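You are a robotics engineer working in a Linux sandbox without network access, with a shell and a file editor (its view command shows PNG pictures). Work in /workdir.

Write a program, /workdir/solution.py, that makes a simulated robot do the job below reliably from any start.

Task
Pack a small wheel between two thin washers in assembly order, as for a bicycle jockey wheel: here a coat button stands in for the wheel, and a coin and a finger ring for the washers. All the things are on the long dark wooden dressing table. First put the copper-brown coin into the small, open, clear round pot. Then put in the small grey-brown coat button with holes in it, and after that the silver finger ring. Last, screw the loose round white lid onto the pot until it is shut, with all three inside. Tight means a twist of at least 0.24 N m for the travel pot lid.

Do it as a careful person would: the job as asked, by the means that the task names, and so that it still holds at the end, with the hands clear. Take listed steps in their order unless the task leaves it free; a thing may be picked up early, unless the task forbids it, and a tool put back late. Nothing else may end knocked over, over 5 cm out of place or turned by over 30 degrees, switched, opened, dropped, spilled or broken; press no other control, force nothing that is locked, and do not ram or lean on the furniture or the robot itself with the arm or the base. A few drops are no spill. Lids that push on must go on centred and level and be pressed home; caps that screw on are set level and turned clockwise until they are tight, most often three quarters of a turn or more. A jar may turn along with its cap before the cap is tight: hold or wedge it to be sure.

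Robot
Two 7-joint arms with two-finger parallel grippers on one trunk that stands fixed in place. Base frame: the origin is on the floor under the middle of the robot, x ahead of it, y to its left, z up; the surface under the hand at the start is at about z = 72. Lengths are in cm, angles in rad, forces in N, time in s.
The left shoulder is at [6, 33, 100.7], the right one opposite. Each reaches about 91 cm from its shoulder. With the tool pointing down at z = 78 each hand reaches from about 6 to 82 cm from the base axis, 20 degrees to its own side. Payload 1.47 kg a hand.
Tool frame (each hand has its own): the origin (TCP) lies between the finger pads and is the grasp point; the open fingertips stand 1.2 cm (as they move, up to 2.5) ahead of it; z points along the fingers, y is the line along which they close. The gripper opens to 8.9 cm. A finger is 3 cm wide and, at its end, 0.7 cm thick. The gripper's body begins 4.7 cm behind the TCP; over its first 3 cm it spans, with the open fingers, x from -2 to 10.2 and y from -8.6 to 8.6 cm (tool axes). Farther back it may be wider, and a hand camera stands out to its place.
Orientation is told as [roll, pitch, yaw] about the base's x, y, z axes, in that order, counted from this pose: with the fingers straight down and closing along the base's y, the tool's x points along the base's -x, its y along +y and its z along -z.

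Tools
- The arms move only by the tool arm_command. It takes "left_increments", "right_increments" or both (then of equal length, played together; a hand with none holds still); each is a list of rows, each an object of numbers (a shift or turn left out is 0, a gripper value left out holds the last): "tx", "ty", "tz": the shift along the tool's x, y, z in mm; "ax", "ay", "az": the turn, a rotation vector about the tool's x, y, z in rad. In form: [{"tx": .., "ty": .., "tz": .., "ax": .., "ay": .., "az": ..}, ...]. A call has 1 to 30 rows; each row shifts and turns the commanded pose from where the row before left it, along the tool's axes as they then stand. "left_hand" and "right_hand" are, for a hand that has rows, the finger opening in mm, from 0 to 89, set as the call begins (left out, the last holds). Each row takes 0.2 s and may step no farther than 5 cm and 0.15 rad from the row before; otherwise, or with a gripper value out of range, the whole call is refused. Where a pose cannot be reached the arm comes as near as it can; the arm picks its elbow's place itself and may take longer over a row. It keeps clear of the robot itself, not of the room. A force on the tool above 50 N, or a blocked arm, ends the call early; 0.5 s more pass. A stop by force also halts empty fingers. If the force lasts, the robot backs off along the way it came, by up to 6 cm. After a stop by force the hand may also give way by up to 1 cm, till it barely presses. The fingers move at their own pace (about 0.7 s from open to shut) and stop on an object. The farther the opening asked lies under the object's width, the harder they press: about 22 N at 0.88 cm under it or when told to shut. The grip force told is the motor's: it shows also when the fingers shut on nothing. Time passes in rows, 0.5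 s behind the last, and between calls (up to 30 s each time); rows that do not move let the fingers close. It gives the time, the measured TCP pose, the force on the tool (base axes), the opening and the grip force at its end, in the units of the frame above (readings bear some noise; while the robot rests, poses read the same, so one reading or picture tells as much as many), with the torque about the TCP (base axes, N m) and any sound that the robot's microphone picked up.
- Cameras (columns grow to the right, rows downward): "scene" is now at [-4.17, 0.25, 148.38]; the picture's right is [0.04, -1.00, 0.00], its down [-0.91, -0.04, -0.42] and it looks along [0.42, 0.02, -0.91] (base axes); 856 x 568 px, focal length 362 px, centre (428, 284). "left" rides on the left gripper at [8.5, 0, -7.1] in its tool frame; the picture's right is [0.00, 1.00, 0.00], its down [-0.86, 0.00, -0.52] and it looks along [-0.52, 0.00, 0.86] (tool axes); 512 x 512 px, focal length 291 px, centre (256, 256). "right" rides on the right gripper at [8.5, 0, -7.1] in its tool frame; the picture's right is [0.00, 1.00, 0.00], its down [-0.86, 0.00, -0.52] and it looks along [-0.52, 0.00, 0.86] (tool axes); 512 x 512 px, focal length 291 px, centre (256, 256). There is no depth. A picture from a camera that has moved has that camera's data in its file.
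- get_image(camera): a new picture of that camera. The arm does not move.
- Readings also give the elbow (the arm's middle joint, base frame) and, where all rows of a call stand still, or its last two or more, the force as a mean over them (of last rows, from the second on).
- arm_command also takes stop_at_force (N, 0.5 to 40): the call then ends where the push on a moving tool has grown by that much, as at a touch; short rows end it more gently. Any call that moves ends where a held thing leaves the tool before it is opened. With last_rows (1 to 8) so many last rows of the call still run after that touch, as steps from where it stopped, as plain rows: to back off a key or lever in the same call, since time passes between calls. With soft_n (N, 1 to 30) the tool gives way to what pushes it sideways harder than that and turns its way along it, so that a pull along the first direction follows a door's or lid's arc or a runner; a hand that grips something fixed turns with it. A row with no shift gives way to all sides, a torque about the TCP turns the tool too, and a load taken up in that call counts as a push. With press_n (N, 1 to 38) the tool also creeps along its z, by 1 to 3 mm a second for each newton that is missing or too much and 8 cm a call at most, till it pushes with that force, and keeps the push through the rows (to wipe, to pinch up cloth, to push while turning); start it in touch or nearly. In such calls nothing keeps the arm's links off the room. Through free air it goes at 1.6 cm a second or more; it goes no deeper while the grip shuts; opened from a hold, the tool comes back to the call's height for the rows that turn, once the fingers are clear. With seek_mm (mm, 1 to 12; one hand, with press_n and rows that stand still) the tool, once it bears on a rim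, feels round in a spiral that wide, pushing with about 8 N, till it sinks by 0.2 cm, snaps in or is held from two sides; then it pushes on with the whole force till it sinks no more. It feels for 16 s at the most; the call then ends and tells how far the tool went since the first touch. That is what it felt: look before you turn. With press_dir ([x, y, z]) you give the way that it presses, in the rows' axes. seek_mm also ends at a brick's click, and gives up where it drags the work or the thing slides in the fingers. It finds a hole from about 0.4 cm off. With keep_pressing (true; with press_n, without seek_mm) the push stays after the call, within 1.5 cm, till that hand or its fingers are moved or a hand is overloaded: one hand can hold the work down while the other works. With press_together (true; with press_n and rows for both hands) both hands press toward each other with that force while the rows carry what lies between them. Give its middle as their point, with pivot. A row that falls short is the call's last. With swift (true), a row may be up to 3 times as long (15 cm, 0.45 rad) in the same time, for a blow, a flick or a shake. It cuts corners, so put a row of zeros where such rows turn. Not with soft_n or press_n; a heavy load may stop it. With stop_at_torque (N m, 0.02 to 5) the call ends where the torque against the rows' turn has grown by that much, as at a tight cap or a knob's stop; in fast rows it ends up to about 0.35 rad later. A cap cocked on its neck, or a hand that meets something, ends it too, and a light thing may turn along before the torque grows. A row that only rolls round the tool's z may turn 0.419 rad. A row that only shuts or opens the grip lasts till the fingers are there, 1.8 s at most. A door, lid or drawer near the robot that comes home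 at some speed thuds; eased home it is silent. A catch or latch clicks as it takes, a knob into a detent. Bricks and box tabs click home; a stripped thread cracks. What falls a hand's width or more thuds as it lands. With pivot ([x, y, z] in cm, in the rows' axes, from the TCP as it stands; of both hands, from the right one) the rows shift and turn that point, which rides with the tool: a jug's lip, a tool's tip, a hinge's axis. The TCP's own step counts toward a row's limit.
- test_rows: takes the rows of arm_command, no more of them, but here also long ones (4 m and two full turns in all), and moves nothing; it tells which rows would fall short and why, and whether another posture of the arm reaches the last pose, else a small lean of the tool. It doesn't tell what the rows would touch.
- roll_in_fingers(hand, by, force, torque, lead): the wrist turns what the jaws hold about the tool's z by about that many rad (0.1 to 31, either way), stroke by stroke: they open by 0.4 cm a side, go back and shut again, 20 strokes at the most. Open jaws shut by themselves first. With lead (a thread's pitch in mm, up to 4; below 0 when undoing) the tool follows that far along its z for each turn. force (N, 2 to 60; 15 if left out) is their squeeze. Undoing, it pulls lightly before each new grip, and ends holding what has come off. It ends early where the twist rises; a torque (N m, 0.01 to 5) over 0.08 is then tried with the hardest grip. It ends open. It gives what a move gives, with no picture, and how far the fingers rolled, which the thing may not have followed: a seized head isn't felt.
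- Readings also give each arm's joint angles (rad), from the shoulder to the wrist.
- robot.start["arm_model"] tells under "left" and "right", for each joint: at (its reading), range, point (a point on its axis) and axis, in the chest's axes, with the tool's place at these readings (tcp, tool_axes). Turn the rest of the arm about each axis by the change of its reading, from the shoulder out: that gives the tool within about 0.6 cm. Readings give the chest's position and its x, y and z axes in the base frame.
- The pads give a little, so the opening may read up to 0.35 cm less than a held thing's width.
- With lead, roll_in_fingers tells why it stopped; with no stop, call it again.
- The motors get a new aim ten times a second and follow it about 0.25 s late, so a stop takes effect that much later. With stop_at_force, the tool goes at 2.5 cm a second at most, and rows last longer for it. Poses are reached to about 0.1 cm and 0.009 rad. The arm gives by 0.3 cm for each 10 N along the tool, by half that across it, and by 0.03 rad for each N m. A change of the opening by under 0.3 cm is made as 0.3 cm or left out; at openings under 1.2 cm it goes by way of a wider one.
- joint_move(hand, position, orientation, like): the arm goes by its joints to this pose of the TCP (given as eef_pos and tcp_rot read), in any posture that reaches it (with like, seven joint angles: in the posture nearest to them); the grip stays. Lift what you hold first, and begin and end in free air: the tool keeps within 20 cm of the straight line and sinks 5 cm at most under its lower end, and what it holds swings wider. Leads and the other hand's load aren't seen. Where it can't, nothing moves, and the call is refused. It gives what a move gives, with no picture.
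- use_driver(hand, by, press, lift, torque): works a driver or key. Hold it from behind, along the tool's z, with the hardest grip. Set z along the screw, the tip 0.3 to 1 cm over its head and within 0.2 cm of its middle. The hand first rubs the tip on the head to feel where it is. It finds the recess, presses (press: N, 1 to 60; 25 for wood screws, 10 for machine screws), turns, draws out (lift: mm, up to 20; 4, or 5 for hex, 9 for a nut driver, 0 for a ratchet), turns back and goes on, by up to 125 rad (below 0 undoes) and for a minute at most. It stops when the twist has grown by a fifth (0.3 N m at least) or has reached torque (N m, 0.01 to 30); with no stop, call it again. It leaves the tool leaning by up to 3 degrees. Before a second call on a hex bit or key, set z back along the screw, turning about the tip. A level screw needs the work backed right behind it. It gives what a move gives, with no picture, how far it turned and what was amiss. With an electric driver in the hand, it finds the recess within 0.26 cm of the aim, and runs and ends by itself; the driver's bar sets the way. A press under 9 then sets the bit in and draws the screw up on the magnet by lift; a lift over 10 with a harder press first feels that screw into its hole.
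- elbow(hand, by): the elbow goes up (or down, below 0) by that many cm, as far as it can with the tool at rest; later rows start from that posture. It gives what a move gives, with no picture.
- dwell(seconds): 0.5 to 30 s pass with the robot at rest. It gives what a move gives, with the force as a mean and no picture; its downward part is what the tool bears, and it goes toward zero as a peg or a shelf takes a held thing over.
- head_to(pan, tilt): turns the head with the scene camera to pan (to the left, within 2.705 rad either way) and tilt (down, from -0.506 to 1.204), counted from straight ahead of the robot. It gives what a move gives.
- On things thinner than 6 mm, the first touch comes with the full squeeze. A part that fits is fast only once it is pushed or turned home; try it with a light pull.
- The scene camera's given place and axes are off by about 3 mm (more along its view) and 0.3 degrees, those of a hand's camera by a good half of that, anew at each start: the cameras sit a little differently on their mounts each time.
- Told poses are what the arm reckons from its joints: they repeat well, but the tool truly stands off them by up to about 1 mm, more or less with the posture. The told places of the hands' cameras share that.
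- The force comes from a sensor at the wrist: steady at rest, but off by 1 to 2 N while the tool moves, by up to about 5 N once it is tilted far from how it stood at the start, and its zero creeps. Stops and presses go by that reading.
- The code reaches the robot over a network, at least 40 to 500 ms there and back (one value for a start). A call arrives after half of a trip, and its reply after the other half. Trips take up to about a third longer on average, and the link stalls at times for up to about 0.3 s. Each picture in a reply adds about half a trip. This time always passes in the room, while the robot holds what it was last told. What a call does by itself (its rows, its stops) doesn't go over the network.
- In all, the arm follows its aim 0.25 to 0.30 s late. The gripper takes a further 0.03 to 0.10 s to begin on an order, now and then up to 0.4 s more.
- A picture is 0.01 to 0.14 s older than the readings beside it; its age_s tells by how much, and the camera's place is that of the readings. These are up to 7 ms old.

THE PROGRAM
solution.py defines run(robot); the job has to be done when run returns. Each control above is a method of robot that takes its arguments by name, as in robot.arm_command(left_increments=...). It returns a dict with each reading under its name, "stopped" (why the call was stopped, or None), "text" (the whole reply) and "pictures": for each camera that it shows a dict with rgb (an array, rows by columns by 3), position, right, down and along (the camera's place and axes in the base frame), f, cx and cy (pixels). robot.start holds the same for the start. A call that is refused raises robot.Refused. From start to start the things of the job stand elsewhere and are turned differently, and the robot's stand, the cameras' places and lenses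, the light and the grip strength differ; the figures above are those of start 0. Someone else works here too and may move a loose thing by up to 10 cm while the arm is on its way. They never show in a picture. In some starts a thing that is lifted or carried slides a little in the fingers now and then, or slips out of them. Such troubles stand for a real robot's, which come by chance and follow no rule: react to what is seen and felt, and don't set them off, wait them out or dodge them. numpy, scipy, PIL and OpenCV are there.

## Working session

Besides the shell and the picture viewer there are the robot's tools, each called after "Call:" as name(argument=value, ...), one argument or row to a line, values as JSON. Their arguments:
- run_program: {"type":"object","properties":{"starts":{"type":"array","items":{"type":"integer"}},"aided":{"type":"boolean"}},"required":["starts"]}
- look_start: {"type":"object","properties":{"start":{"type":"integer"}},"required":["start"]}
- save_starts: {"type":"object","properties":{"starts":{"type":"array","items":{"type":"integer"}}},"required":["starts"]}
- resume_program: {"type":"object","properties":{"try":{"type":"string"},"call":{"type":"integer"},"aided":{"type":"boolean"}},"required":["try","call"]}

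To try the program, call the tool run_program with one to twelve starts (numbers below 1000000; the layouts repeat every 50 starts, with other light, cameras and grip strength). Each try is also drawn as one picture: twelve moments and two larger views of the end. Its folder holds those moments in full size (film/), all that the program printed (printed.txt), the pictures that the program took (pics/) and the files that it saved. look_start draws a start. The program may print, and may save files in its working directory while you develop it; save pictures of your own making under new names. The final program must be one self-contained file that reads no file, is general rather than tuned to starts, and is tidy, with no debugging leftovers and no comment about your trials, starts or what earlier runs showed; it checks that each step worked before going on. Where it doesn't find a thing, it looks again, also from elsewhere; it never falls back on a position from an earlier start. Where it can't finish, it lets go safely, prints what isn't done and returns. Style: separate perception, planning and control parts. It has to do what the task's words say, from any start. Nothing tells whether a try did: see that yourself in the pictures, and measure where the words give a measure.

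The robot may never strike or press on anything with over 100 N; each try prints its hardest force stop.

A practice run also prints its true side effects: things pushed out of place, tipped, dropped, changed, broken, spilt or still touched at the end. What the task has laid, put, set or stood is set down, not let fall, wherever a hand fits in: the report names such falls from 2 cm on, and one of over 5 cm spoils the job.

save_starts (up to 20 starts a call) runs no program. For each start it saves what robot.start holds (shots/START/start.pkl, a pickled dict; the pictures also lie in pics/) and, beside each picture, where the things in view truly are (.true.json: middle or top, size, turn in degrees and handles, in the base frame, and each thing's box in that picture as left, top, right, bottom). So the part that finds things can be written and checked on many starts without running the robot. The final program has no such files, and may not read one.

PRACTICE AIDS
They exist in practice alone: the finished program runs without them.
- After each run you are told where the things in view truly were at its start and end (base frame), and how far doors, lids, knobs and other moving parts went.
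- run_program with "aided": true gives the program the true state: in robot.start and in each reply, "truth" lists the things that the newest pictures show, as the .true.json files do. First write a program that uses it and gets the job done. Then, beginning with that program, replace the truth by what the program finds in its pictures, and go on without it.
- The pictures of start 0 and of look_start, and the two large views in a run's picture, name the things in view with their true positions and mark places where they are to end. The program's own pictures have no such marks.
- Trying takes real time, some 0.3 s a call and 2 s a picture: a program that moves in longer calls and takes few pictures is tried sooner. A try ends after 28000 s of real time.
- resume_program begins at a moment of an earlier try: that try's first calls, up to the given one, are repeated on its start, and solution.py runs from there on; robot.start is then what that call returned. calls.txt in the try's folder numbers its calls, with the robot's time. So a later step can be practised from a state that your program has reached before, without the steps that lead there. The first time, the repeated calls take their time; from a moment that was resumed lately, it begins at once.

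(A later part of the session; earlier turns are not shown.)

Call:
run_program(
  starts=[9,17],
  aided=true,
)

```text
start 9: the program ran to its end; ended at 396 s after 234 calls; force stops 0; side effects: none; picture: runs/021_start9/film.png
truly, at the start (base frame, cm): coin middle [52.0, 18.0, 72.1], turned -90.0 degrees; travel pot middle [53.4, 4.6, 75.1], turned 143.0 degrees; coat button middle [48.3, -5.1, 72.2], turned -164.0 degrees; finger ring middle [52.0, -17.0, 72.1], turned -90.0 degrees; travel pot lid middle [60.0, -8.0, 72.7], turned -90.0 degrees; toner cap middle [73.8, -21.6, 84.4], turned -40.0 degrees; coral lip tint cap middle [75.0, -13.7, 80.4], turned -78.0 degrees; toner bottle middle [73.8, -21.6, 79.0], turned -40.0 degrees; sun cream tube middle [76.2, -18.1, 77.9], turned 105.0 degrees; eye cream jar lid middle [75.6, -26.3, 76.2], turned -90.0 degrees; coral lip tint middle [75.0, -13.7, 75.8], turned -78.0 degrees; violet perfume cap middle [79.0, -21.3, 78.8], turned -40.0 degrees; hair dryer middle [85.8, 29.3, 75.4], turned 90.0 degrees; eye cream jar middle [75.6, -26.3, 74.5], turned -90.0 degrees; serum cap middle [80.7, -14.3, 81.0], turned -160.0 degrees; sun cream tube cap middle [76.2, -18.1, 73.3], turned 105.0 degrees
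truly, at the end (base frame, cm): travel pot middle [53.3, 4.5, 75.1], turned 145.0 degrees; coat button middle [52.9, 5.4, 72.8], turned -97.0 degrees; television power button middle [68.1, -58.0, 75.9], slid to -0.0 (shut 0.0, open 0.2); toner cap middle [73.8, -21.6, 84.4], turned -40.0 degrees; cotton pad box middle [64.2, -64.9, 77.5], turned -90.0 degrees; cloudy pouch middle [75.0, -47.5, 72.6]; powder compact lid middle [76.3, -33.7, 73.9], turned to -0.0 degrees (shut 0.0, open 110.0); eye cream jar lid middle [75.6, -26.3, 76.2], turned -90.0 degrees; toner bottle middle [73.8, -21.6, 79.0], turned -40.0 degrees; powder compact middle [76.4, -33.7, 72.9], turned -90.0 degrees; eye cream jar middle [75.6, -26.3, 74.5], turned -90.0 degrees; channel down button middle [77.5, 48.5, 73.7], slid to -0.0 (shut 0.0, open 0.2); emery board middle [78.2, -38.9, 72.5], turned 0.0 degrees; travel pot lid middle [53.3, 4.5, 77.8], turned 9.0 degrees; baby oil cap middle [82.4, -26.7, 83.7], turned -82.0 degrees; television remote middle [79.5, 48.5, 72.8], turned -90.0 degrees
truly, parts that move: television power button slides from 0 (shut) to 2 (open) mm: -0 at the start, -0 to -0 on the way, -0 at the end; powder compact lid turns from 0 (shut) to 110 (open) degrees: -0 at the start, -0 to -0 on the way, -0 at the end; top chest drawer slides from 0 (shut) to 328 (open) mm: 0 at the start, 0 to 0 on the way, 0 at the end; channel down button slides from 0 (shut) to 2 (open) mm: -0 at the start, -0 to -0 on the way, -0 at the end
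The coin is in the pot.
The button is in the pot.
Setback in the step 'put the ring into the pot': the right arm did not arrive (stopped in row 14 (right hand): the held thing left the tool)
Setback in the step 'put the ring into the pot': the left arm did not arrive (stopped in row 11 (left hand): the held thing left the tool)
The ring is in the pot.
The lid is on: it went round by 249 degrees and took 0.41 N m.
The job is done.

start 17: the program ran to its end; ended at 472 s after 379 calls; force stops 0; side effects: none; picture: runs/021_start17/film.png
truly, at the start (base frame, cm): coin middle [46.6, 14.1, 72.1], turned 61.0 degrees; travel pot middle [45.2, -17.6, 75.1], turned -77.0 degrees; coat button middle [46.9, -8.1, 72.2], turned -41.0 degrees; finger ring middle [46.2, -23.4, 72.1], turned -145.0 degrees; travel pot lid middle [55.0, -13.0, 72.7], turned -90.0 degrees; powder brush middle [67.3, -1.7, 73.2], turned -32.0 degrees; toner cap middle [68.8, -26.6, 84.4], turned -40.0 degrees; coral lip tint cap middle [70.0, -18.7, 80.4], turned -78.0 degrees; hair brush middle [73.5, -2.0, 73.2], turned -86.0 degrees; toner bottle middle [68.8, -26.6, 79.0], turned -40.0 degrees; coral lip tint middle [70.0, -18.7, 75.8], turned -78.0 degrees; hair dryer middle [80.8, 24.3, 75.4], turned 90.0 degrees; top chest drawer middle [56.2, 3.9, 58.8], slid to 0.0 (shut 0.0, open 32.8); serum cap middle [75.7, -19.3, 81.0], turned -160.0 degrees; baby oil cap middle [77.4, -31.7, 83.7], turned -82.0 degrees; eye cream jar lid middle [70.6, -31.3, 76.2], turned -90.0 degrees
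truly, at the end (base frame, cm): coin middle [45.3, -17.7, 72.5], turned 143.0 degrees; travel pot middle [45.3, -17.6, 75.1], turned -76.0 degrees; coat button middle [46.2, -16.8, 72.8], turned -85.0 degrees; finger ring middle [45.6, -18.4, 72.7], turned -123.0 degrees; travel pot lid middle [45.3, -17.6, 77.8], turned 8.0 degrees; toner cap middle [68.8, -26.6, 84.4], turned -40.0 degrees; toner bottle middle [68.8, -26.6, 79.0], turned -40.0 degrees; eye cream jar lid middle [70.6, -31.3, 76.2], turned -90.0 degrees; powder compact lid middle [71.3, -38.7, 73.9], turned to -0.0 degrees (shut 0.0, open 110.0); eye cream jar middle [70.6, -31.3, 74.5], turned -90.0 degrees; powder compact middle [71.4, -38.7, 72.9], turned -90.0 degrees; television power button middle [63.1, -63.0, 75.9], slid to -0.0 (shut 0.0, open 0.2); cloudy pouch middle [70.0, -52.5, 72.6]; baby oil cap middle [77.4, -31.7, 83.7], turned -82.0 degrees; sun cream tube middle [71.2, -23.1, 77.9], turned 105.0 degrees; emery board middle [73.2, -43.9, 72.5], turned 0.0 degrees
truly, parts that move: top chest drawer slides from 0 (shut) to 328 (open) mm: 0 at the start, 0 to 0 on the way, 0 at the end; channel down button slides from 0 (shut) to 2 (open) mm: -0 at the start, -0 to -0 on the way, -0 at the end; channel up button slides from 0 (shut) to 2 (open) mm: -0 at the start, -0 to -0 on the way, -0 at the end; standby button slides from 0 (shut) to 2 (open) mm: -0 at the start, -0 to -0 on the way, -0 at the end; powder compact lid turns from 0 (shut) to 110 (open) degrees: -0 at the start, -0 to -0 on the way, -0 at the end; television power button slides from 0 (shut) to 2 (open) mm: -0 at the start, -0 to -0 on the way, -0 at the end; hair dryer switch slides from 0 (shut) to 14 (open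) mm: -0 at the start, -0 to -0 on the way, -0 at the end; hair mist bottle button slides from 0 (shut) to 5 (open) mm: -0 at the start, -0 to -0 on the way, -0 at the end
Setback in the step 'put the coin into the pot': the right arm did not arrive (stopped in row 6 (right hand): the held thing left the tool)
The coin is in the pot.
The button is in the pot.
The ring is in the pot.
The lid is on: it went round by 249 degrees and took 0.40 N m.
Setback in the step 'leave the pot in its place': the pot is not seen where it was
Setback in the step 'leave the pot in its place': the pot is not seen where it was
Setback in the step 'leave the pot in its place': the pot is not seen where it was
Setback in the step 'leave the pot in its place': the pot is not seen where it was
Setback in the step 'leave the pot in its place': the pot is not seen where it was
Setback in the step 'leave the pot in its place': the pot is not seen where it was
Setback in the step 'leave the pot in its place': the pot is not seen where it was
Setback in the step 'leave the pot in its place': the pot is not seen where it was
Not done: leave the pot in its place
```

View /workdir/runs/021_start9/film.png

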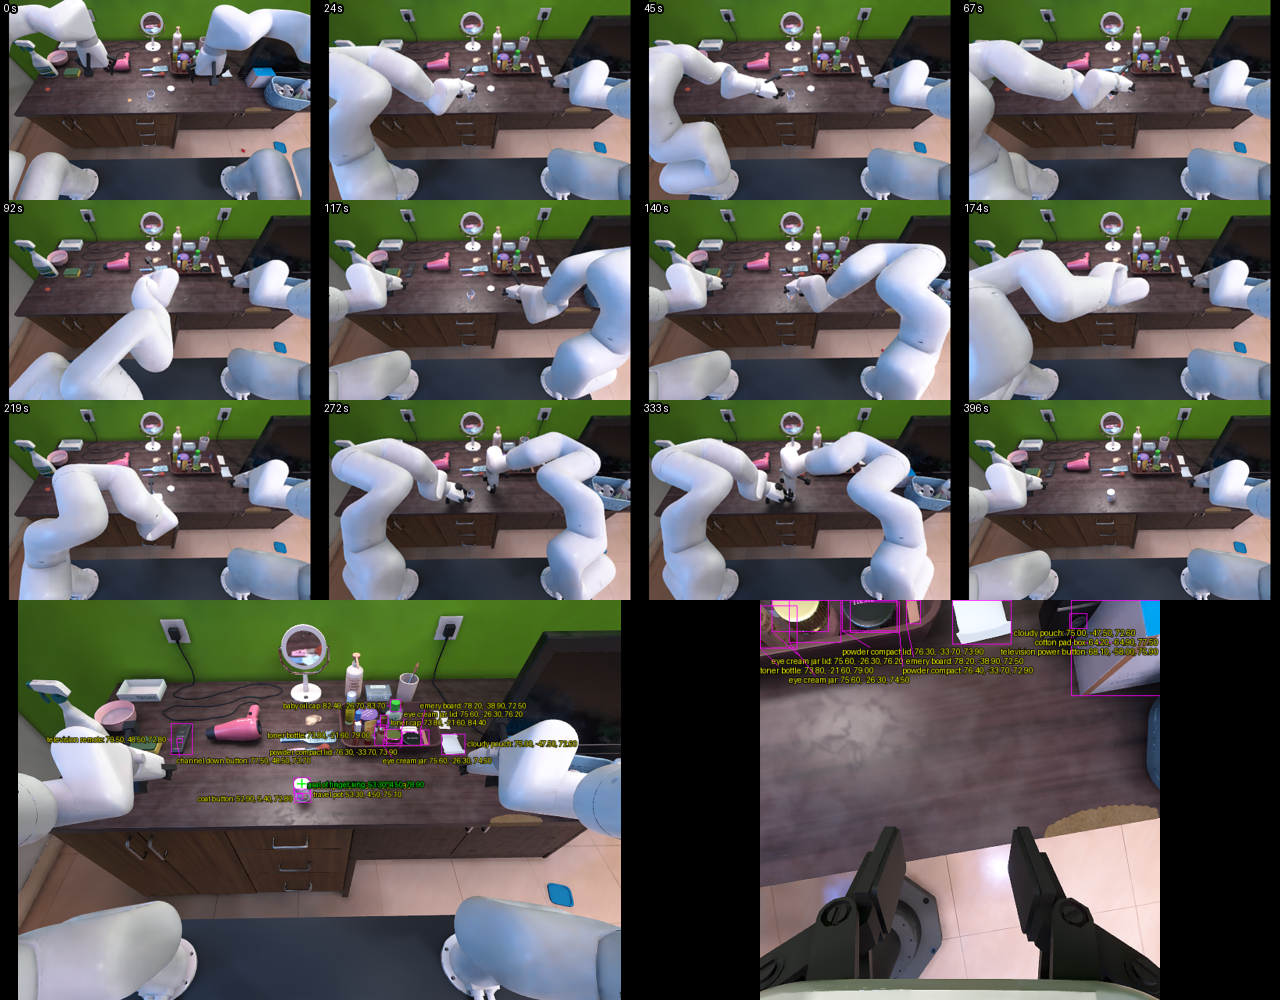

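```bash
cd /workdir; ls runs/021_start9; cut -c1-190 runs/021_start9/log.txt | head -190
```

```text
calls.txt
film
film.png
log.txt
pics
printed.txt
solution.py
v00_survey-take_stock.json
v00_survey-take_stock.png
v01_survey-take_stock.json
v01_survey-take_stock.png
v02_line_up-inspect_pot-delive.json
v02_line_up-inspect_pot-delive.png
v03_line_up-inspect_pot-delive.json
v03_line_up-inspect_pot-delive.png
v04_line_up-deliver-pack.json
v04_line_up-deliver-pack.png
v05_line_up-deliver-pack.json
v05_line_up-deliver-pack.png
v06_drop_in-deliver-pack.json
v06_drop_in-deliver-pack.png
v07_line_up-inspect_pot-has_ar.json
v07_line_up-inspect_pot-has_ar.png
v08_line_up-inspect_pot-has_ar.json
v08_line_up-inspect_pot-has_ar.png
v09_line_up-inspect_pot-delive.json
v09_line_up-inspect_pot-delive.png
v10_line_up-inspect_pot-delive.json
v10_line_up-inspect_pot-delive.png
v11_line_up-deliver-pack.json
v11_line_up-deliver-pack.png
v12_line_up-deliver-pack.json
v12_line_up-deliver-pack.png
v13_drop_in-deliver-pack.json
v13_drop_in-deliver-pack.png
v14_line_up-inspect_pot-has_ar.json
v14_line_up-inspect_pot-has_ar.png
v15_line_up-inspect_pot-has_ar.json
v15_line_up-inspect_pot-has_ar.png
v16_line_up-inspect_pot-delive.json
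v16_line_up-inspect_pot-delive.png
v17_line_up-inspect_pot-delive.json
v17_line_up-inspect_pot-delive.png
v18_line_up-deliver-pack.json
v18_line_up-deliver-pack.png
v19_line_up-deliver-pack.json
v19_line_up-deliver-pack.png
v20_line_up-inspect_pot-has_ar.json
v20_line_up-inspect_pot-has_ar.png
v21_line_up-inspect_pot-has_ar.json
v21_line_up-inspect_pot-has_ar.png
v22_line_up-inspect_pot-delive.json
v22_line_up-inspect_pot-delive.png
v23_line_up-inspect_pot-delive.json
v23_line_up-inspect_pot-delive.png
v24_line_up-deliver-pack.json
v24_line_up-deliver-pack.png
v25_line_up-deliver-pack.json
v25_line_up-deliver-pack.png
v26_line_up-inspect_pot-has_ar.json
v26_line_up-inspect_pot-has_ar.png
v27_line_up-inspect_pot-has_ar.json
v27_line_up-inspect_pot-has_ar.png
v28_survey-has_arrived-pack.json
v28_survey-has_arrived-pack.png
v29_line_up-inspect_pot-delive.json
v29_line_up-inspect_pot-delive.png
v30_line_up-inspect_pot-delive.json
v30_line_up-inspect_pot-delive.png
v31_line_up-deliver-pack.json
v31_line_up-deliver-pack.png
v32_line_up-deliver-pack.json
v32_line_up-deliver-pack.png
v33_drop_in-deliver-pack.json
v33_drop_in-deliver-pack.png
v34_line_up-inspect_pot-has_ar.json
v34_line_up-inspect_pot-has_ar.png
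v35_line_up-inspect_pot-has_ar.json
v35_line_up-inspect_pot-has_ar.png
v36_line_up-inspect_pot-hold_p.json
v36_line_up-inspect_pot-hold_p.png
v37_line_up-inspect_pot-hold_p.json
v37_line_up-inspect_pot-hold_p.png
v38_line_up-close_pot.json
v38_line_up-close_pot.png
v39_line_up-close_pot.json
v39_line_up-close_pot.png
v40_line_up-close_pot.json
v40_line_up-close_pot.png
v41_line_up-close_pot.json
v41_line_up-close_pot.png
v42_line_up-inspect_pot-return.json
v42_line_up-inspect_pot-return.png
v43_line_up-inspect_pot-return.json
v43_line_up-inspect_pot-return.png
4 park<take_stock l joint_mov   [45.94, 39.97, 91.94] g8.87 F[-0.2, 0.0, 0.5] M-0.01  
8 park<take_stock r joint_mov   [46.01, -40.01, 92.0] g8.87 F[-0.2, 0.2, -0.8] M-0.05  
10 survey<take_stock r joint_mov   [52.01, -13.06, 91.99] g8.87 F[0.4, 0.1, -0.4] M-0.05  
12 survey<take_stock r arm_comma 1 {'right_hand': 50.0} [52.01, -12.99, 91.99] g5.0 F[0.1, 0.0, -0.5] M-0.05  
12 observe<survey r get_image   [52.01, -12.99, 91.99] g5.0 F[0.1, 0.0, -0.5] M-0.05  
   PIC v00_survey-take_stock
    CAMERA_CORRECTION [-0.    0.2  -0.09]
     saw pot [53.41, 4.46] [0.01, -0.14] 
     saw lid [59.97, -8.05] [-0.03, -0.05] 
     saw ring [51.91, -17.03] [-0.09, -0.03] 
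15 call_on<survey r joint_mov   [45.92, -40.1, 91.95] g5.0 F[-0.2, 0.1, -0.3] M-0.05  
17 survey<take_stock l joint_mov   [52.0, 14.9, 91.95] g8.87 F[-0.1, 0.4, 0.1] M-0.04  
18 survey<take_stock l arm_comma 1 {'left_hand': 50.0} [51.99, 14.97, 91.95] g5.0 F[0.0, 0.2, 0.5] M-0.03  
18 observe<survey l get_image   [51.99, 14.97, 91.95] g5.0 F[0.0, 0.2, 0.5] M-0.03  
   PIC v01_survey-take_stock
    CAMERA_CORRECTION [-0.   -0.14  0.33]
     saw pot [53.43, 4.71] [0.03, 0.11] 
     saw lid [60.02, -7.98] [0.02, 0.02] 
     saw coin [51.97, 18.01] [-0.03, 0.01] 
     saw button [48.3, -5.14] [0.0, -0.04] 
    PLAN_PINCH ('left', np.float64(2.826360592571471), np.float64(7.568841596299088))
21 line_up<inspect_pot l joint_mov   [52.77, 4.94, 92.02] g5.0 F[-1.2, 0.0, 0.5] M0.03  
22 line_up<inspect_pot l arm_comma 1 {'left_hand': 50.0} [52.81, 5.09, 92.01] g5.0 F[-0.3, 0.8, 0.6] M-0.06  
22 observe<line_up l get_image   [52.81, 5.09, 92.01] g5.0 F[-0.3, 0.8, 0.6] M-0.06  
   PIC v02_line_up-inspect_pot-delive
    CAMERA_CORRECTION [-0.   -0.13  0.3 ]
     saw pot [53.36, 4.62] [-0.04, 0.02] 
     saw lid [59.97, -7.98] [-0.03, 0.02] 
     saw ring [51.96, -17.01] [-0.04, -0.01] 
24 line_up<inspect_pot l arm_comma 2  [52.76, 5.02, 84.31] g5.0 F[-0.7, 0.1, 0.7] M0.03  
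24 observe<line_up l get_image   [52.76, 5.02, 84.31] g5.0 F[-0.7, 0.1, 0.7] M0.03  
   PIC v03_line_up-inspect_pot-delive
    CAMERA_CORRECTION [-0.   -0.21  0.46]
     saw pot [53.39, 4.62] [-0.01, 0.02] 
     saw lid [59.99, -7.96] [-0.01, 0.04] 
     saw button [48.29, -5.11] [-0.01, -0.01] 
     saw ring [51.99, -17.01] [-0.01, -0.01] 
26 line_up<deliver l arm_comma 2  [52.66, 5.01, 90.01] g5.0 F[-0.1, 0.8, 0.6] M-0.08  
28 line_up<deliver l joint_mov   [51.24, 18.25, 91.98] g5.0 F[0.1, 0.2, 0.4] M-0.02  
29 line_up<deliver l arm_comma 1 {'left_hand': 50.0} [51.26, 18.24, 91.98] g5.0 F[-0.1, 0.2, 0.5] M-0.01  
29 observe<line_up l get_image   [51.26, 18.24, 91.98] g5.0 F[-0.1, 0.2, 0.5] M-0.01  
   PIC v04_line_up-deliver-pack
    CAMERA_CORRECTION [-0.   -0.11  0.33]
     saw pot [53.39, 4.75] [-0.01, 0.15] 
     saw lid [60.01, -7.99] [0.01, 0.01] 
     saw coin [51.98, 18.0] [-0.02, -0.0] 
     saw button [48.29, -5.15] [-0.01, -0.05] 
31 line_up<deliver l arm_comma 3  [51.29, 18.23, 81.81] g5.0 F[-0.3, 0.8, 0.7] M-0.07  
31 observe<line_up l get_image   [51.29, 18.23, 81.81] g5.0 F[-0.3, 0.8, 0.7] M-0.07  
   PIC v05_line_up-deliver-pack
    CAMERA_CORRECTION [-0.   -0.14  0.39]
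     saw pot [53.41, 4.83] [0.01, 0.23] 
     saw coin [51.99, 18.0] [-0.01, 0.0] 
31 deliver<pack l test_rows 5  [51.29, 18.23, 81.81] g5.0 F[-0.3, 0.8, 0.7] M-0.07  every row is in reach
    GRASP [51.28, 18.24, 74.82] -0.0 [0.314, 0.312, 0.002, 2.745, 0.003, -0.717, -0.007]
33 pinch<_pinch2 l arm_comma 1 {'left_hand': 32.0} [51.25, 18.24, 81.83] g3.2 F[-0.2, 0.6, 0.7] M-0.06  
37 pinch<_pinch2 l arm_comma 14 {'stop_at_force': 5} [51.24, 18.29, 75.39] g3.2 F[-0.2, 0.6, 0.5] M-0.07  
39 pinch<_pinch2 l arm_comma 10 {'stop_at_force': 2} [51.26, 18.27, 74.82] g3.2 F[-0.3, 0.7, 0.8] M-0.07 stopped in row 8 (left hand): the force on the tool changed by as much as w 
40 pinch<_pinch2 l arm_comma 1  [51.26, 18.29, 74.81] g3.2 F[-1.1, 0.8, 3.5] M-0.08  
42 pinch<_pinch2 l arm_comma 1 {'left_hand': 0.0} [51.27, 18.31, 74.84] g2.4 F[0.4, 1.0, 3.3] M-0.02  
   TRUTH coin [52.0, 18.0, 72.1] -> [51.0, 10.0, 79.2] tilt 0
45 deliver<pack l arm_comma 11  [50.7, 10.67, 81.89] g2.4 F[0.1, 0.8, 0.6] M-0.05  
45 drop_in<deliver l get_image   [50.7, 10.67, 81.89] g2.4 F[0.1, 0.8, 0.6] M-0.05  
   PIC v06_drop_in-deliver-pack
     saw pot [53.34, 4.71] [-0.06, 0.11] 
   TRUTH coin [51.1, 10.0, 79.1] -> [53.4, 4.7, 79.1] tilt 0
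47 drop_in<deliver l arm_comma 3  [53.08, 5.36, 81.82] g2.4 F[0.2, 0.7, 0.2] M-0.05  
48 drop_in<deliver l arm_comma 1 {'stop_at_force': 4} [53.11, 5.35, 81.31] g2.4 F[-0.2, 0.2, 0.6] M0.0  
49 drop_in<deliver l arm_comma 1 {'left_hand': 32.0} [53.1, 5.35, 81.31] g3.2 F[0.1, 0.1, 0.3] M-0.02  
51 line_up<inspect_pot l arm_comma 3  [53.06, 5.45, 90.09] g3.2 F[-0.3, 0.5, 0.5] M0.0  
54 line_up<inspect_pot l joint_mov   [52.62, 5.08, 91.96] g3.2 F[-0.6, 0.6, 0.3] M-0.02  
56 line_up<inspect_pot l arm_comma 1 {'left_hand': 50.0} [52.67, 5.09, 91.98] g5.0 F[-0.3, 0.6, 0.6] M-0.06  
56 observe<line_up l get_image   [52.67, 5.09, 91.98] g5.0 F[-0.3, 0.6, 0.6] M-0.06  
   PIC v07_line_up-inspect_pot-has_ar
    CAMERA_CORRECTION [-0.   -0.14  0.35]
     saw pot [53.35, 4.62] [-0.05, 0.02] 
     saw lid [59.95, -7.97] [-0.05, 0.03] 
     saw ring [51.96, -16.99] [-0.04, 0.01] 
58 line_up<inspect_pot l arm_comma 2  [52.77, 5.03, 84.36] g5.0 F[-0.3, 0.5, 0.7] M-0.03  
58 observe<line_up l get_image   [52.77, 5.03, 84.36] g5.0 F[-0.3, 0.5, 0.7] M-0.03  
   PIC v08_line_up-inspect_pot-has_ar
    CAMERA_CORRECTION [-0.   -0.18  0.42]
     saw pot [53.4, 4.62] [0.0, 0.02] 
     saw lid [60.01, -7.96] [0.01, 0.04] 
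     saw button [48.31, -5.12] [0.01, -0.02] 
     saw ring [52.01, -17.02] [0.01, -0.02] 
    CHANGED_AREA 5.99
PRINT The coin is in the pot.
    PLAN_PINCH ('left', np.float64(2.4082516749959253), np.float64(2.6953074534291))
60 line_up<inspect_pot l arm_comma 2  [52.67, 5.01, 90.01] g5.0 F[-0.3, 0.6, 0.6] M-0.05  
61 line_up<inspect_pot l joint_mov   [52.81, 5.01, 92.0] g5.0 F[-0.3, 0.7, 0.4] M-0.06  
62 line_up<inspect_pot l arm_comma 1 {'left_hand': 50.0} [52.81, 5.01, 91.95] g5.0 F[-0.3, 0.7, 0.3] M-0.05  
62 observe<line_up l get_image   [52.81, 5.01, 91.95] g5.0 F[-0.3, 0.7, 0.3] M-0.05  
   PIC v09_line_up-inspect_pot-delive
    CAMERA_CORRECTION [-0.   -0.15  0.37]
     saw pot [53.36, 4.6] [-0.04, 0.0] 
     saw lid [59.95, -7.99] [-0.05, 0.01] 
     saw ring [51.98, -17.02] [-0.02, -0.02] 
64 line_up<inspect_pot l arm_comma 2  [52.67, 4.98, 84.36] g5.0 F[-0.6, 0.7, 1.0] M-0.04  
64 observe<line_up l get_image   [52.67, 4.98, 84.36] g5.0 F[-0.6, 0.7, 1.0] M-0.04  
   PIC v10_line_up-inspect_pot-delive
    CAMERA_CORRECTION [-0.   -0.15  0.4 ]
     saw pot [53.4, 4.62] [-0.0, 0.02] 
     saw lid [59.99, -7.95] [-0.01, 0.05] 
     saw button [48.31, -5.1] [0.01, -0.0] 
     saw ring [52.02, -16.99] [0.02, 0.01] 
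66 line_up<deliver l arm_comma 2  [52.67, 4.99, 90.01] g5.0 F[-0.1, 0.6, 0.2] M-0.06  
68 line_up<deliver l joint_mov   [47.79, -4.56, 91.98] g5.0 F[0.0, 0.4, -0.1] M-0.05  
69 line_up<deliver l arm_comma 1 {'left_hand': 50.0} [47.75, -4.57, 91.99] g5.0 F[0.1, 0.5, 0.6] M-0.05  
69 observe<line_up l get_image   [47.75, -4.57, 91.99] g5.0 F[0.1, 0.5, 0.6] M-0.05  
   PIC v11_line_up-deliver-pack
    CAMERA_CORRECTION [-0.   -0.12  0.37]
     saw lid [59.92, -7.96] [-0.08, 0.04] 
     saw button [48.24, -5.08] [-0.06, 0.02] 
     saw ring [51.95, -16.93] [-0.05, 0.07] 
71 line_up<deliver l arm_comma 3  [47.7, -4.56, 81.79] g5.0 F[-0.2, 0.8, 0.3] M-0.06  
71 observe<line_up l get_image   [47.7, -4.56, 81.79] g5.0 F[-0.2, 0.8, 0.3] M-0.06  
   PIC v12_line_up-deliver-pack
    CAMERA_CORRECTION [-0.   -0.14  0.42]
     saw pot [53.31, 4.45] [-0.09, -0.15] 
     saw lid [59.95, -7.97] [-0.05, 0.03] 
     saw button [48.29, -5.09] [-0.01, 0.01] 
     saw ring [52.0, -16.96] [-0.0, 0.04] 
71 deliver<pack l test_rows 6  [47.7, -4.56, 81.79] g5.0 F[-0.2, 0.8, 0.3] M-0.06  every row is in reach
    GRASP [47.73, -4.59, 74.82] -0.0 [1.012, 0.469, -0.344, 2.447, -0.234, -0.574, 0.291]
73 pinch<_pinch2 l arm_comma 1 {'left_hand': 26.0} [47.69, -4.54, 81.82] g2.6 F[-0.1, 0.6, 0.5] M-0.06  
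77 pinch<_pinch2 l arm_comma 14 {'stop_at_force': 5} [47.83, -4.68, 75.31] g2.6 F[-0.3, 0.6, 0.8] M-0.04  
79 pinch<_pinch2 l arm_comma 10 {'stop_at_force': 2} [47.82, -4.67, 74.83] g2.6 F[0.0, 0.4, 1.2] M-0.04 stopped in row 7 (left hand): the force on the tool changed by as much as w 
80 pinch<_pinch2 l arm_comma 1  [47.78, -4.68, 74.83] g2.6 F[0.8, 0.4, 2.7] M-0.03  
82 pinch<_pinch2 l arm_comma 1 {'left_hand': 0.0} [47.68, -4.75, 74.85] g1.8 F[-1.1, 0.4, 3.8] M-0.03  
   TRUTH button [48.2, -5.2, 72.2] -> [48.1, 1.9, 79.1] tilt 3
86 deliver<pack l arm_comma 14  [47.48, 1.61, 81.81] g1.77 F[-0.7, 0.5, 0.7] M-0.07  
86 drop_in<deliver l get_image   [47.48, 1.61, 81.81] g1.77 F[-0.7, 0.5, 0.7] M-0.07  
   PIC v13_drop_in-deliver-pack
     saw pot [53.37, 4.6] [-0.03, 0.0] 
   TRUTH button [48.1, 1.9, 79.2] -> [53.3, 4.5, 79.2] tilt 3
88 drop_in<deliver l arm_comma 3  [52.72, 4.25, 81.86] g1.77 F[-0.6, 0.7, 0.4] M-0.1  
89 drop_in<deliver l arm_comma 1 {'stop_at_force': 4} [52.67, 4.23, 81.31] g1.77 F[-0.2, 0.1, 0.6] M-0.02  
   TRUTH button [53.3, 4.5, 78.6] -> [53.1, 5.5, 72.8] tilt 0
90 drop_in<deliver l arm_comma 1 {'left_hand': 26.0} [52.67, 4.23, 81.34] g2.64 F[-0.4, 0.3, 0.8] M-0.05  
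92 line_up<inspect_pot l arm_comma 3  [52.62, 4.17, 90.03] g2.64 F[-0.9, 0.4, 0.6] M-0.09  
95 line_up<inspect_pot l joint_mov   [52.68, 4.94, 92.01] g2.64 F[-0.4, -0.2, 0.1] M0.01  
96 line_up<inspect_pot l arm_comma 1 {'left_hand': 50.0} [52.69, 4.98, 91.98] g5.03 F[-0.5, 0.8, 0.4] M-0.06  
96 observe<line_up l get_image   [52.69, 4.98, 91.98] g5.03 F[-0.5, 0.8, 0.4] M-0.06  
   PIC v14_line_up-inspect_pot-has_ar
    CAMERA_CORRECTION [-0.   -0.15  0.33]
     saw pot [53.38, 4.61] [-0.02, 0.01] 
     saw lid [59.99, -7.98] [-0.01, 0.02] 
     saw ring [51.99, -17.01] [-0.01, -0.01] 
98 line_up<inspect_pot l arm_comma 2  [52.75, 4.95, 84.34] g5.03 F[-0.4, 0.9, 0.7] M-0.07  
98 observe<line_up l get_image   [52.75, 4.95, 84.34] g5.03 F[-0.4, 0.9, 0.7] M-0.07  
   PIC v15_line_up-inspect_pot-has_ar
    CAMERA_CORRECTION [-0.   -0.11  0.38]
     saw pot [53.42, 4.6] [0.02, 0.0] 
     saw lid [60.02, -7.99] [0.02, 0.01] 
     saw ring [52.03, -17.05] [0.03, -0.05] 
    CHANGED_AREA 2.48
PRINT The button is in the pot.
    PLAN_PINCH ('right', np.float64(-2.8079350400680685), np.float64(7.749575579459329))
100 call_on<inspect_pot l arm_comma 2  [52.74, 5.04, 89.96] g5.03 F[0.0, 0.2, 0.3] M-0.03  
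102 call_on<inspect_pot l joint_mov   [45.98, 40.02, 92.01] g5.03 F[0.1, -0.2, 0.2] M0.01  
105 line_up<inspect_pot r joint_mov   [52.81, 4.12, 91.99] g5.0 F[0.3, 0.1, -0.9] M-0.06  
107 line_up<inspect_pot r arm_comma 1 {'right_hand': 50.0} [52.86, 4.16, 92.01] g5.0 F[0.4, -0.3, -0.8] M-0.02  
107 observe<line_up r get_image   [52.86, 4.16, 92.01] g5.0 F[0.4, -0.3, -0.8] M-0.02  
   PIC v16_line_up-inspect_pot-delive
    CAMERA_CORRECTION [-0.    0.17 -0.02]
     saw pot [53.32, 4.53] [-0.08, -0.07] 
     saw lid [59.9, -8.13] [-0.1, -0.13] 
109 line_up<inspect_pot r arm_comma 2  [52.77, 4.09, 84.38] g5.0 F[0.8, 0.1, -1.1] M-0.02  
109 observe<line_up r get_image   [52.77, 4.09, 84.38] g5.0 F[0.8, 0.1, -1.1] M-0.02  
   PIC v17_line_up-inspect_pot-delive
    CAMERA_CORRECTION [-0.    0.22  0.11]
     saw pot [53.35, 4.53] [-0.05, -0.07] 
     saw lid [59.93, -8.12] [-0.07, -0.12] 
111 line_up<deliver r arm_comma 2  [52.73, 4.02, 89.98] g5.0 F[0.4, 0.4, -1.3] M-0.09  
113 line_up<deliver r joint_mov   [51.71, -18.11, 92.03] g5.0 F[0.2, 0.0, -1.0] M-0.07  
115 line_up<deliver r arm_comma 1 {'right_hand': 50.0} [51.63, -18.21, 92.07] g5.0 F[0.2, 0.0, -1.0] M-0.07  
115 observe<line_up r get_image   [51.63, -18.21, 92.07] g5.0 F[0.2, 0.0, -1.0] M-0.07  
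   PIC v18_line_up-deliver-pack
    CAMERA_CORRECTION [-0.    0.19  0.03]
     saw pot [53.37, 4.33] [-0.03, -0.27] 
     saw lid [59.96, -8.06] [-0.04, -0.06] 
     saw ring [51.92, -17.0] [-0.08, 0.0] 
117 line_up<deliver r arm_comma 3  [51.54, -18.15, 81.78] g5.0 F[0.0, 0.0, -0.8] M-0.06  
117 observe<line_up r get_image   [51.54, -18.15, 81.78] g5.0 F[0.0, 0.0, -0.8] M-0.06  
   PIC v19_line_up-deliver-pack
    CAMERA_CORRECTION [-0.    0.18  0.02]
     saw lid [59.99, -8.09] [-0.01, -0.09] 
     saw ring [51.97, -17.01] [-0.03, -0.01] 
117 deliver<pack r test_rows 5  [51.54, -18.15, 81.78] g5.0 F[0.0, 0.0, -0.8] M-0.06  every row is in reach
```

```bash
cd /workdir && cat > dev/brief.sh <<'EOF'
#!/bin/sh
# dev/brief.sh rundir : the telling lines of a log
grep -E "TRUTH|CHANGED|PLAN_|PRINT|stopped|pinch<.*hand': 0.0|grip_round|CAPPED" $1/log.txt | sed -e 's/np.float64//g' -e 's/arm_comma//' -e 's/the force on the tool changed by as much.*/force/' | cut -c1-170
EOF
chmod +x dev/brief.sh; dev/brief.sh runs/021_start9 | tail -n +22; grep -E "tighten" runs/021_start9/log.txt | cut -c1-150
```

```text
    CHANGED_AREA 0.0
    PLAN_PINCH ('left', (2.888982280148202), (1.7697265662816681))
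167 pinch<_pinch2 l  10 {'stop_at_force': 2} [49.72, -1.78, 74.84] g1.33 F[-0.4, 0.3, 1.1] M-0.02 stopped in row 7 (left hand): force
170 pinch<_pinch2 l  1 {'left_hand': 0.0} [49.71, -1.82, 74.81] g0.27 F[-0.3, 0.0, 3.0] M-0.05  
   TRUTH ring [50.5, -1.4, 72.1] -> [43.7, 0.4, 72.3] tilt 170
173 deliver<pack l  11  [47.92, 0.96, 81.8] g0.0 F[-0.2, 0.2, 0.3] M-0.03 stopped in row 11 (left hand): the held thing left the tool; the commanded  
PRINT Setback in the step 'put the ring into the pot': the left arm did not arrive (stopped in row 11 (left hand): the held thing left the tool)
    CHANGED_AREA 0.0
    PLAN_PINCH ('left', (2.4301959570891176), (6.397385833123498))
213 pinch<_pinch2 l  10 {'stop_at_force': 2} [42.55, 0.17, 74.85] g1.28 F[-0.4, 0.3, 1.0] M-0.02 stopped in row 7 (left hand): force
216 pinch<_pinch2 l  1 {'left_hand': 0.0} [42.52, 0.17, 74.87] g0.27 F[-0.7, 1.3, 4.2] M-0.06  
   TRUTH ring [43.4, 0.3, 72.1] -> [47.3, 4.1, 79.1] tilt 179
   TRUTH ring [47.3, 4.0, 79.0] -> [53.2, 4.4, 79.1] tilt 179
   TRUTH ring [53.2, 4.4, 78.6] -> [53.1, 3.7, 72.7] tilt 180
    CHANGED_AREA 2.12
PRINT The ring is in the pot.
    PLAN_HOLD ('left', (-1.3396804603667718), array([53.40366478,  4.60542518]))
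252 grip_round<hold_pot l  1 {'left_hand': 0.0} [52.9, 6.76, 74.92] g4.79 F[-0.1, 0.3, 0.4] M-0.01  
274 grip_round<close_pot r  1 {'right_hand': 0.0} [59.91, -8.07, 74.82] g4.73 F[0.1, -0.1, -0.5] M0.0  
   TRUTH lid [60.0, -8.0, 72.8] -> [53.4, 4.4, 79.9] tilt 0
280 seat_lid<close_pot r  24 {'stop_at_force': 3} [53.36, 4.4, 81.01] g4.73 F[0.7, 0.0, 0.2] M0.0 stopped in row 13 (right hand): force
304 grip_round<regrip_lid r  1 {'right_hand': 0.0} [53.46, 4.08, 79.63] g4.67 F[2.9, 0.6, 1.4] M-0.01  
312 grip_round<regrip_lid r  1 {'right_hand': 0.0} [53.47, 4.05, 79.66] g4.73 F[3.1, 1.5, 0.7] M-0.03  
320 grip_round<regrip_lid r  1 {'right_hand': 0.0} [53.44, 4.03, 79.66] g4.67 F[2.8, 1.6, -0.4] M-0.03  
329 grip_round<regrip_lid r  1 {'right_hand': 0.0} [53.47, 4.09, 79.75] g4.67 F[3.1, 0.9, 1.8] M-0.03  
337 grip_round<regrip_lid r  1 {'right_hand': 0.0} [53.46, 4.04, 79.76] g4.73 F[3.1, 0.9, 0.1] M-0.02  
345 grip_round<regrip_lid r  1 {'right_hand': 0.0} [53.44, 4.07, 79.84] g4.67 F[3.0, 1.8, 0.9] M-0.02  
354 grip_round<regrip_lid r  1 {'right_hand': 0.0} [53.47, 4.09, 79.84] g4.67 F[3.0, 0.8, -0.1] M-0.01  
362 grip_round<regrip_lid r  1 {'right_hand': 0.0} [53.47, 4.06, 79.99] g4.73 F[2.8, 1.3, 0.7] M-0.02  
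364 run_lid_down<close_pot r  11 {'stop_at_torque': 0.15} [53.45, 4.1, 79.98] g4.73 F[2.1, 0.9, 0.6] M-0.2 stopped in row 5 (right hand): the torque grew by the amount as
369 grip_round<regrip_lid r  1 {'right_hand': 0.0} [53.39, 4.37, 80.05] g4.64 F[0.2, -0.4, 0.2] M-0.01  
PRINT The lid is on: it went round by 249 degrees and took 0.41 N m.
383 set_down<withdraw l  10 {'stop_at_force': 2} [52.83, 6.74, 74.89] g4.76 F[0.2, 0.4, 0.3] M-0.02 stopped in row 3 (left hand): force
     saw pot [53.31, 4.48] [0.01, -0.02] CAPPED
     saw pot [53.37, 4.52] [0.07, 0.02] CAPPED
PRINT The job is done.
365 regrip_lid<tighten_lid r arm_comma 1 {'right_hand': 54.0} [53.46, 4.09, 80.01] g5.44 F[0.3, 0.3, -0.2] M-0.01  
367 regrip_lid<tighten_lid r arm_comma 2  [53.41, 4.39, 80.07] g5.44 F[0.4, -0.5, 0.0] M-0.01  
370 tighten_lid<close_pot r arm_comma 1  [53.38, 4.37, 80.04] g4.64 F[-0.2, -1.1, 2.2] M0.21  
371 tighten_lid<close_pot r arm_comma 1  [53.37, 4.37, 80.04] g4.64 F[-0.1, -1.0, 2.5] M0.24  
372 tighten_lid<close_pot r arm_comma 1  [53.36, 4.38, 80.04] g4.64 F[-0.1, -1.3, 2.6] M0.28  
373 tighten_lid<close_pot r arm_comma 1  [53.36, 4.37, 80.04] g4.64 F[-0.4, -1.1, 2.6] M0.32  
374 tighten_lid<close_pot r arm_comma 1  [53.33, 4.37, 80.05] g4.64 F[-0.6, -1.0, 2.8] M0.36  
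375 tighten_lid<close_pot r arm_comma 1  [53.32, 4.36, 80.05] g4.64 F[-0.6, -1.3, 2.6] M0.4  
```

```bash
cd /workdir && dev/brief.sh runs/021_start17 | head -70; grep -A12 -m2 "return_pot" runs/021_start17/log.txt | cut -c1-150 | head -40
```

```text
    PLAN_PINCH ('right', (-2.279247713122155), (8.993592431529658))
56 pinch<_pinch2 r  10 {'stop_at_force': 2} [46.13, 13.64, 74.77] g3.2 F[0.2, -0.4, 0.2] M0.03 stopped in row 7 (right hand): force
58 pinch<_pinch2 r  1 {'right_hand': 0.0} [46.12, 13.64, 74.79] g2.4 F[-0.3, -0.7, 2.8] M0.03  
   TRUTH coin [46.6, 14.1, 72.1] -> [45.2, 10.4, 72.1] tilt 0
60 deliver<pack r  20  [44.49, 6.25, 75.57] g0.0 F[0.5, 0.0, 0.2] M0.02 stopped in row 6 (right hand): the held thing left the tool; the commanded  
PRINT Setback in the step 'put the coin into the pot': the right arm did not arrive (stopped in row 6 (right hand): the held thing left the tool)
    CHANGED_AREA 0.0
    PLAN_PINCH ('right', (-2.7066114231150675), (10.316318812673241))
97 pinch<_pinch2 r  10 {'stop_at_force': 2} [44.6, 10.08, 74.76] g3.2 F[0.0, -0.1, 0.7] M0.02 stopped in row 10 (right hand): force
99 pinch<_pinch2 r  1 {'right_hand': 0.0} [44.63, 10.04, 74.78] g2.4 F[-0.1, -0.4, 3.4] M0.0  
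   TRUTH coin [45.2, 10.3, 72.1] -> [40.4, -14.2, 79.1] tilt 0
   TRUTH coin [40.4, -14.2, 79.1] -> [44.8, -17.3, 79.0] tilt 1
   TRUTH coin [44.8, -17.4, 78.5] -> [45.3, -17.8, 72.5] tilt 180
    CHANGED_AREA 5.95
PRINT The coin is in the pot.
    PLAN_PINCH ('right', (-3.1980390676857513), (1.7625902013265655))
130 pinch<_pinch2 r  10 {'stop_at_force': 2} [46.15, -8.06, 74.83] g2.6 F[0.2, 0.0, 0.3] M-0.04 stopped in row 8 (right hand): force
131 pinch<_pinch2 r  1 {'right_hand': 0.0} [46.18, -7.96, 74.85] g1.76 F[0.0, 1.0, 2.7] M-0.04  
   TRUTH button [46.9, -8.0, 72.2] -> [40.7, -14.0, 79.1] tilt 0
   TRUTH button [40.7, -14.0, 79.1] -> [45.1, -17.5, 79.1] tilt 0
   TRUTH button [45.1, -17.4, 78.6] -> [46.2, -17.1, 72.8] tilt 168
    CHANGED_AREA 3.14
PRINT The button is in the pot.
    PLAN_PINCH ('right', (-2.503059993937329), (1.7036241274287018))
161 pinch<_pinch2 r  10 {'stop_at_force': 2} [46.25, -24.47, 74.88] g1.32 F[0.2, -0.3, 0.1] M0.01 stopped in row 7 (right hand): force
163 pinch<_pinch2 r  1 {'right_hand': 0.0} [46.29, -24.46, 74.85] g0.32 F[0.2, -0.2, 3.0] M0.02  
   TRUTH ring [46.4, -23.5, 72.1] -> [44.3, -23.5, 79.1] tilt 0
   TRUTH ring [44.3, -23.5, 79.1] -> [45.3, -17.8, 79.1] tilt 0
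   TRUTH ring [45.3, -17.8, 78.6] -> [45.5, -18.4, 72.9] tilt 15
    CHANGED_AREA 4.52
PRINT The ring is in the pot.
    PLAN_HOLD ('right', (1.1754759970457285), array([ 45.18365429, -17.55472712]))
192 grip_round<hold_pot r  1 {'right_hand': 0.0} [44.41, -19.69, 74.92] g4.88 F[0.2, -0.3, -0.1] M0.01  
207 grip_round<close_pot l  1 {'left_hand': 0.0} [54.97, -12.97, 74.77] g4.68 F[0.5, -0.1, 0.1] M0.0  
   TRUTH lid [55.0, -13.0, 72.8] -> [45.3, -17.5, 79.9] tilt 0
215 seat_lid<close_pot l  24 {'stop_at_force': 3} [45.29, -17.53, 80.14] g4.68 F[0.3, -0.1, 0.4] M0.0 stopped in row 21 (left hand): force
219 grip_round<regrip_lid l  1 {'left_hand': 0.0} [45.28, -17.44, 80.06] g4.68 F[0.6, 0.0, 0.2] M0.0  
226 grip_round<regrip_lid l  1 {'left_hand': 0.0} [45.25, -17.45, 80.07] g4.64 F[0.2, 0.0, 0.0] M0.01  
233 grip_round<regrip_lid l  1 {'left_hand': 0.0} [45.28, -17.42, 80.17] g4.72 F[0.5, -0.1, 0.0] M0.01  
240 grip_round<regrip_lid l  1 {'left_hand': 0.0} [45.28, -17.4, 80.19] g4.68 F[0.1, -0.3, 0.3] M0.0  
247 grip_round<regrip_lid l  1 {'left_hand': 0.0} [45.26, -17.46, 80.27] g4.68 F[0.3, -0.2, 0.2] M0.01  
254 grip_round<regrip_lid l  1 {'left_hand': 0.0} [45.27, -17.48, 80.39] g4.72 F[0.7, -0.1, 0.0] M0.0  
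260 grip_round<regrip_lid l  1 {'left_hand': 0.0} [45.25, -17.47, 80.39] g4.68 F[0.4, 0.0, 0.2] M-0.01  
267 grip_round<regrip_lid l  1 {'left_hand': 0.0} [45.27, -17.4, 80.44] g4.72 F[0.6, -0.2, 0.1] M0.0  
269 run_lid_down<close_pot l  11 {'stop_at_torque': 0.15} [45.28, -17.41, 80.42] g4.72 F[0.4, 0.0, 1.0] M-0.18 stopped in row 5 (left hand): the torque grew by the amount
272 grip_round<regrip_lid l  1 {'left_hand': 0.0} [45.28, -17.5, 80.05] g4.72 F[-0.1, 0.1, 0.4] M0.01  
PRINT The lid is on: it went round by 249 degrees and took 0.40 N m.
283 set_down<withdraw r  10 {'stop_at_force': 2} [44.38, -19.7, 74.9] g4.84 F[-0.1, -0.6, 0.1] M-0.02 stopped in row 2 (right hand): force
     saw pot [45.19, -17.62] [-0.11, -0.02] CAPPED
PRINT Setback in the step 'leave the pot in its place': the pot is not seen where it was
     saw pot [45.27, -17.71] [-0.03, -0.11] CAPPED
     saw pot [45.19, -17.67] [-0.11, -0.07] CAPPED
PRINT Setback in the step 'leave the pot in its place': the pot is not seen where it was
     saw pot [45.56, -17.39] [0.26, 0.21] CAPPED
     saw pot [45.18, -17.66] [-0.12, -0.06] CAPPED
PRINT Setback in the step 'leave the pot in its place': the pot is not seen where it was
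     saw pot [45.27, -17.73] [-0.03, -0.13] CAPPED
     saw pot [45.3, -17.61] [-0.0, -0.01] CAPPED
PRINT Setback in the step 'leave the pot in its place': the pot is not seen where it was
     saw pot [45.53, -17.41] [0.23, 0.19] CAPPED
     saw pot [45.23, -17.64] [-0.07, -0.04] CAPPED
PRINT Setback in the step 'leave the pot in its place': the pot is not seen where it was
     saw pot [45.26, -17.73] [-0.04, -0.13] CAPPED
     saw pot [45.23, -17.66] [-0.07, -0.06] CAPPED
PRINT Setback in the step 'leave the pot in its place': the pot is not seen where it was
     saw pot [45.51, -17.42] [0.21, 0.18] CAPPED
     saw pot [45.31, -17.6] [0.01, -0.0] CAPPED
PRINT Setback in the step 'leave the pot in its place': the pot is not seen where it was
     saw pot [45.26, -17.73] [-0.04, -0.13] CAPPED
     saw pot [45.24, -17.65] [-0.06, -0.05] CAPPED
286 withdraw<return_pot r arm_comma 4  [44.47, -19.69, 90.06] g7.0 F[-0.2, -0.4, -0.4] M0.0  
289 call_on<inspect_pot r joint_mov   [46.0, -40.0, 92.0] g7.0 F[0.2, 0.1, 0.1] M-0.04  
291 line_up<inspect_pot l joint_mov   [45.18, -16.81, 91.99] g5.72 F[0.9, -0.7, -1.3] M-0.03  
293 line_up<inspect_pot l arm_comma 1 {'left_hand': 50.0} [45.2, -16.89, 92.0] g5.0 F[0.5, -0.7, -1.5] M-0.01  
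293 observe<line_up l get_image   [45.2, -16.89, 92.0] g5.0 F[0.5, -0.7, -1.5] M-0.01  
   PIC v42_line_up-inspect_pot-return
    CAMERA_CORRECTION [-0.   -0.08  0.56]
     saw pot [45.19, -17.62] [-0.11, -0.02] CAPPED
294 line_up<inspect_pot l arm_comma 2  [44.7, -17.03, 84.32] g5.0 F[0.8, -1.1, -1.3] M0.0  
294 observe<line_up l get_image   [44.7, -17.03, 84.32] g5.0 F[0.8, -1.1, -1.3] M0.0  
   PIC v43_line_up-inspect_pot-return
    CAMERA_CORRECTION [-0.   -0.08  0.55]
PRINT Setback in the step 'leave the pot in its place': the pot is not seen where it was
--
   PIC v44_survey-require-return_pot
    CAMERA_CORRECTION [-0.   -0.04 -0.02]
     saw pot [45.27, -17.71] [-0.03, -0.11] CAPPED
301 call_on<inspect_pot r joint_mov   [46.01, -39.98, 91.98] g5.0 F[-0.1, 0.2, 0.3] M-0.03  
303 line_up<inspect_pot l joint_mov   [44.75, -17.29, 91.97] g5.0 F[1.0, -1.3, -1.6] M-0.04  
304 line_up<inspect_pot l arm_comma 1 {'left_hand': 50.0} [44.84, -17.1, 91.98] g5.0 F[0.7, -0.5, -1.3] M-0.04  
304 observe<line_up l get_image   [44.84, -17.1, 91.98] g5.0 F[0.7, -0.5, -1.3] M-0.04  
   PIC v45_line_up-inspect_pot-return
    CAMERA_CORRECTION [-0.   -0.11  0.47]
     saw pot [45.19, -17.67] [-0.11, -0.07] CAPPED
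305 line_up<inspect_pot l arm_comma 2  [44.74, -17.1, 84.38] g5.0 F[0.7, -0.7, -1.4] M-0.02  
305 observe<line_up l get_image   [44.74, -17.1, 84.38] g5.0 F[0.7, -0.7, -1.4] M-0.02  
   PIC v46_line_up-inspect_pot-return
```

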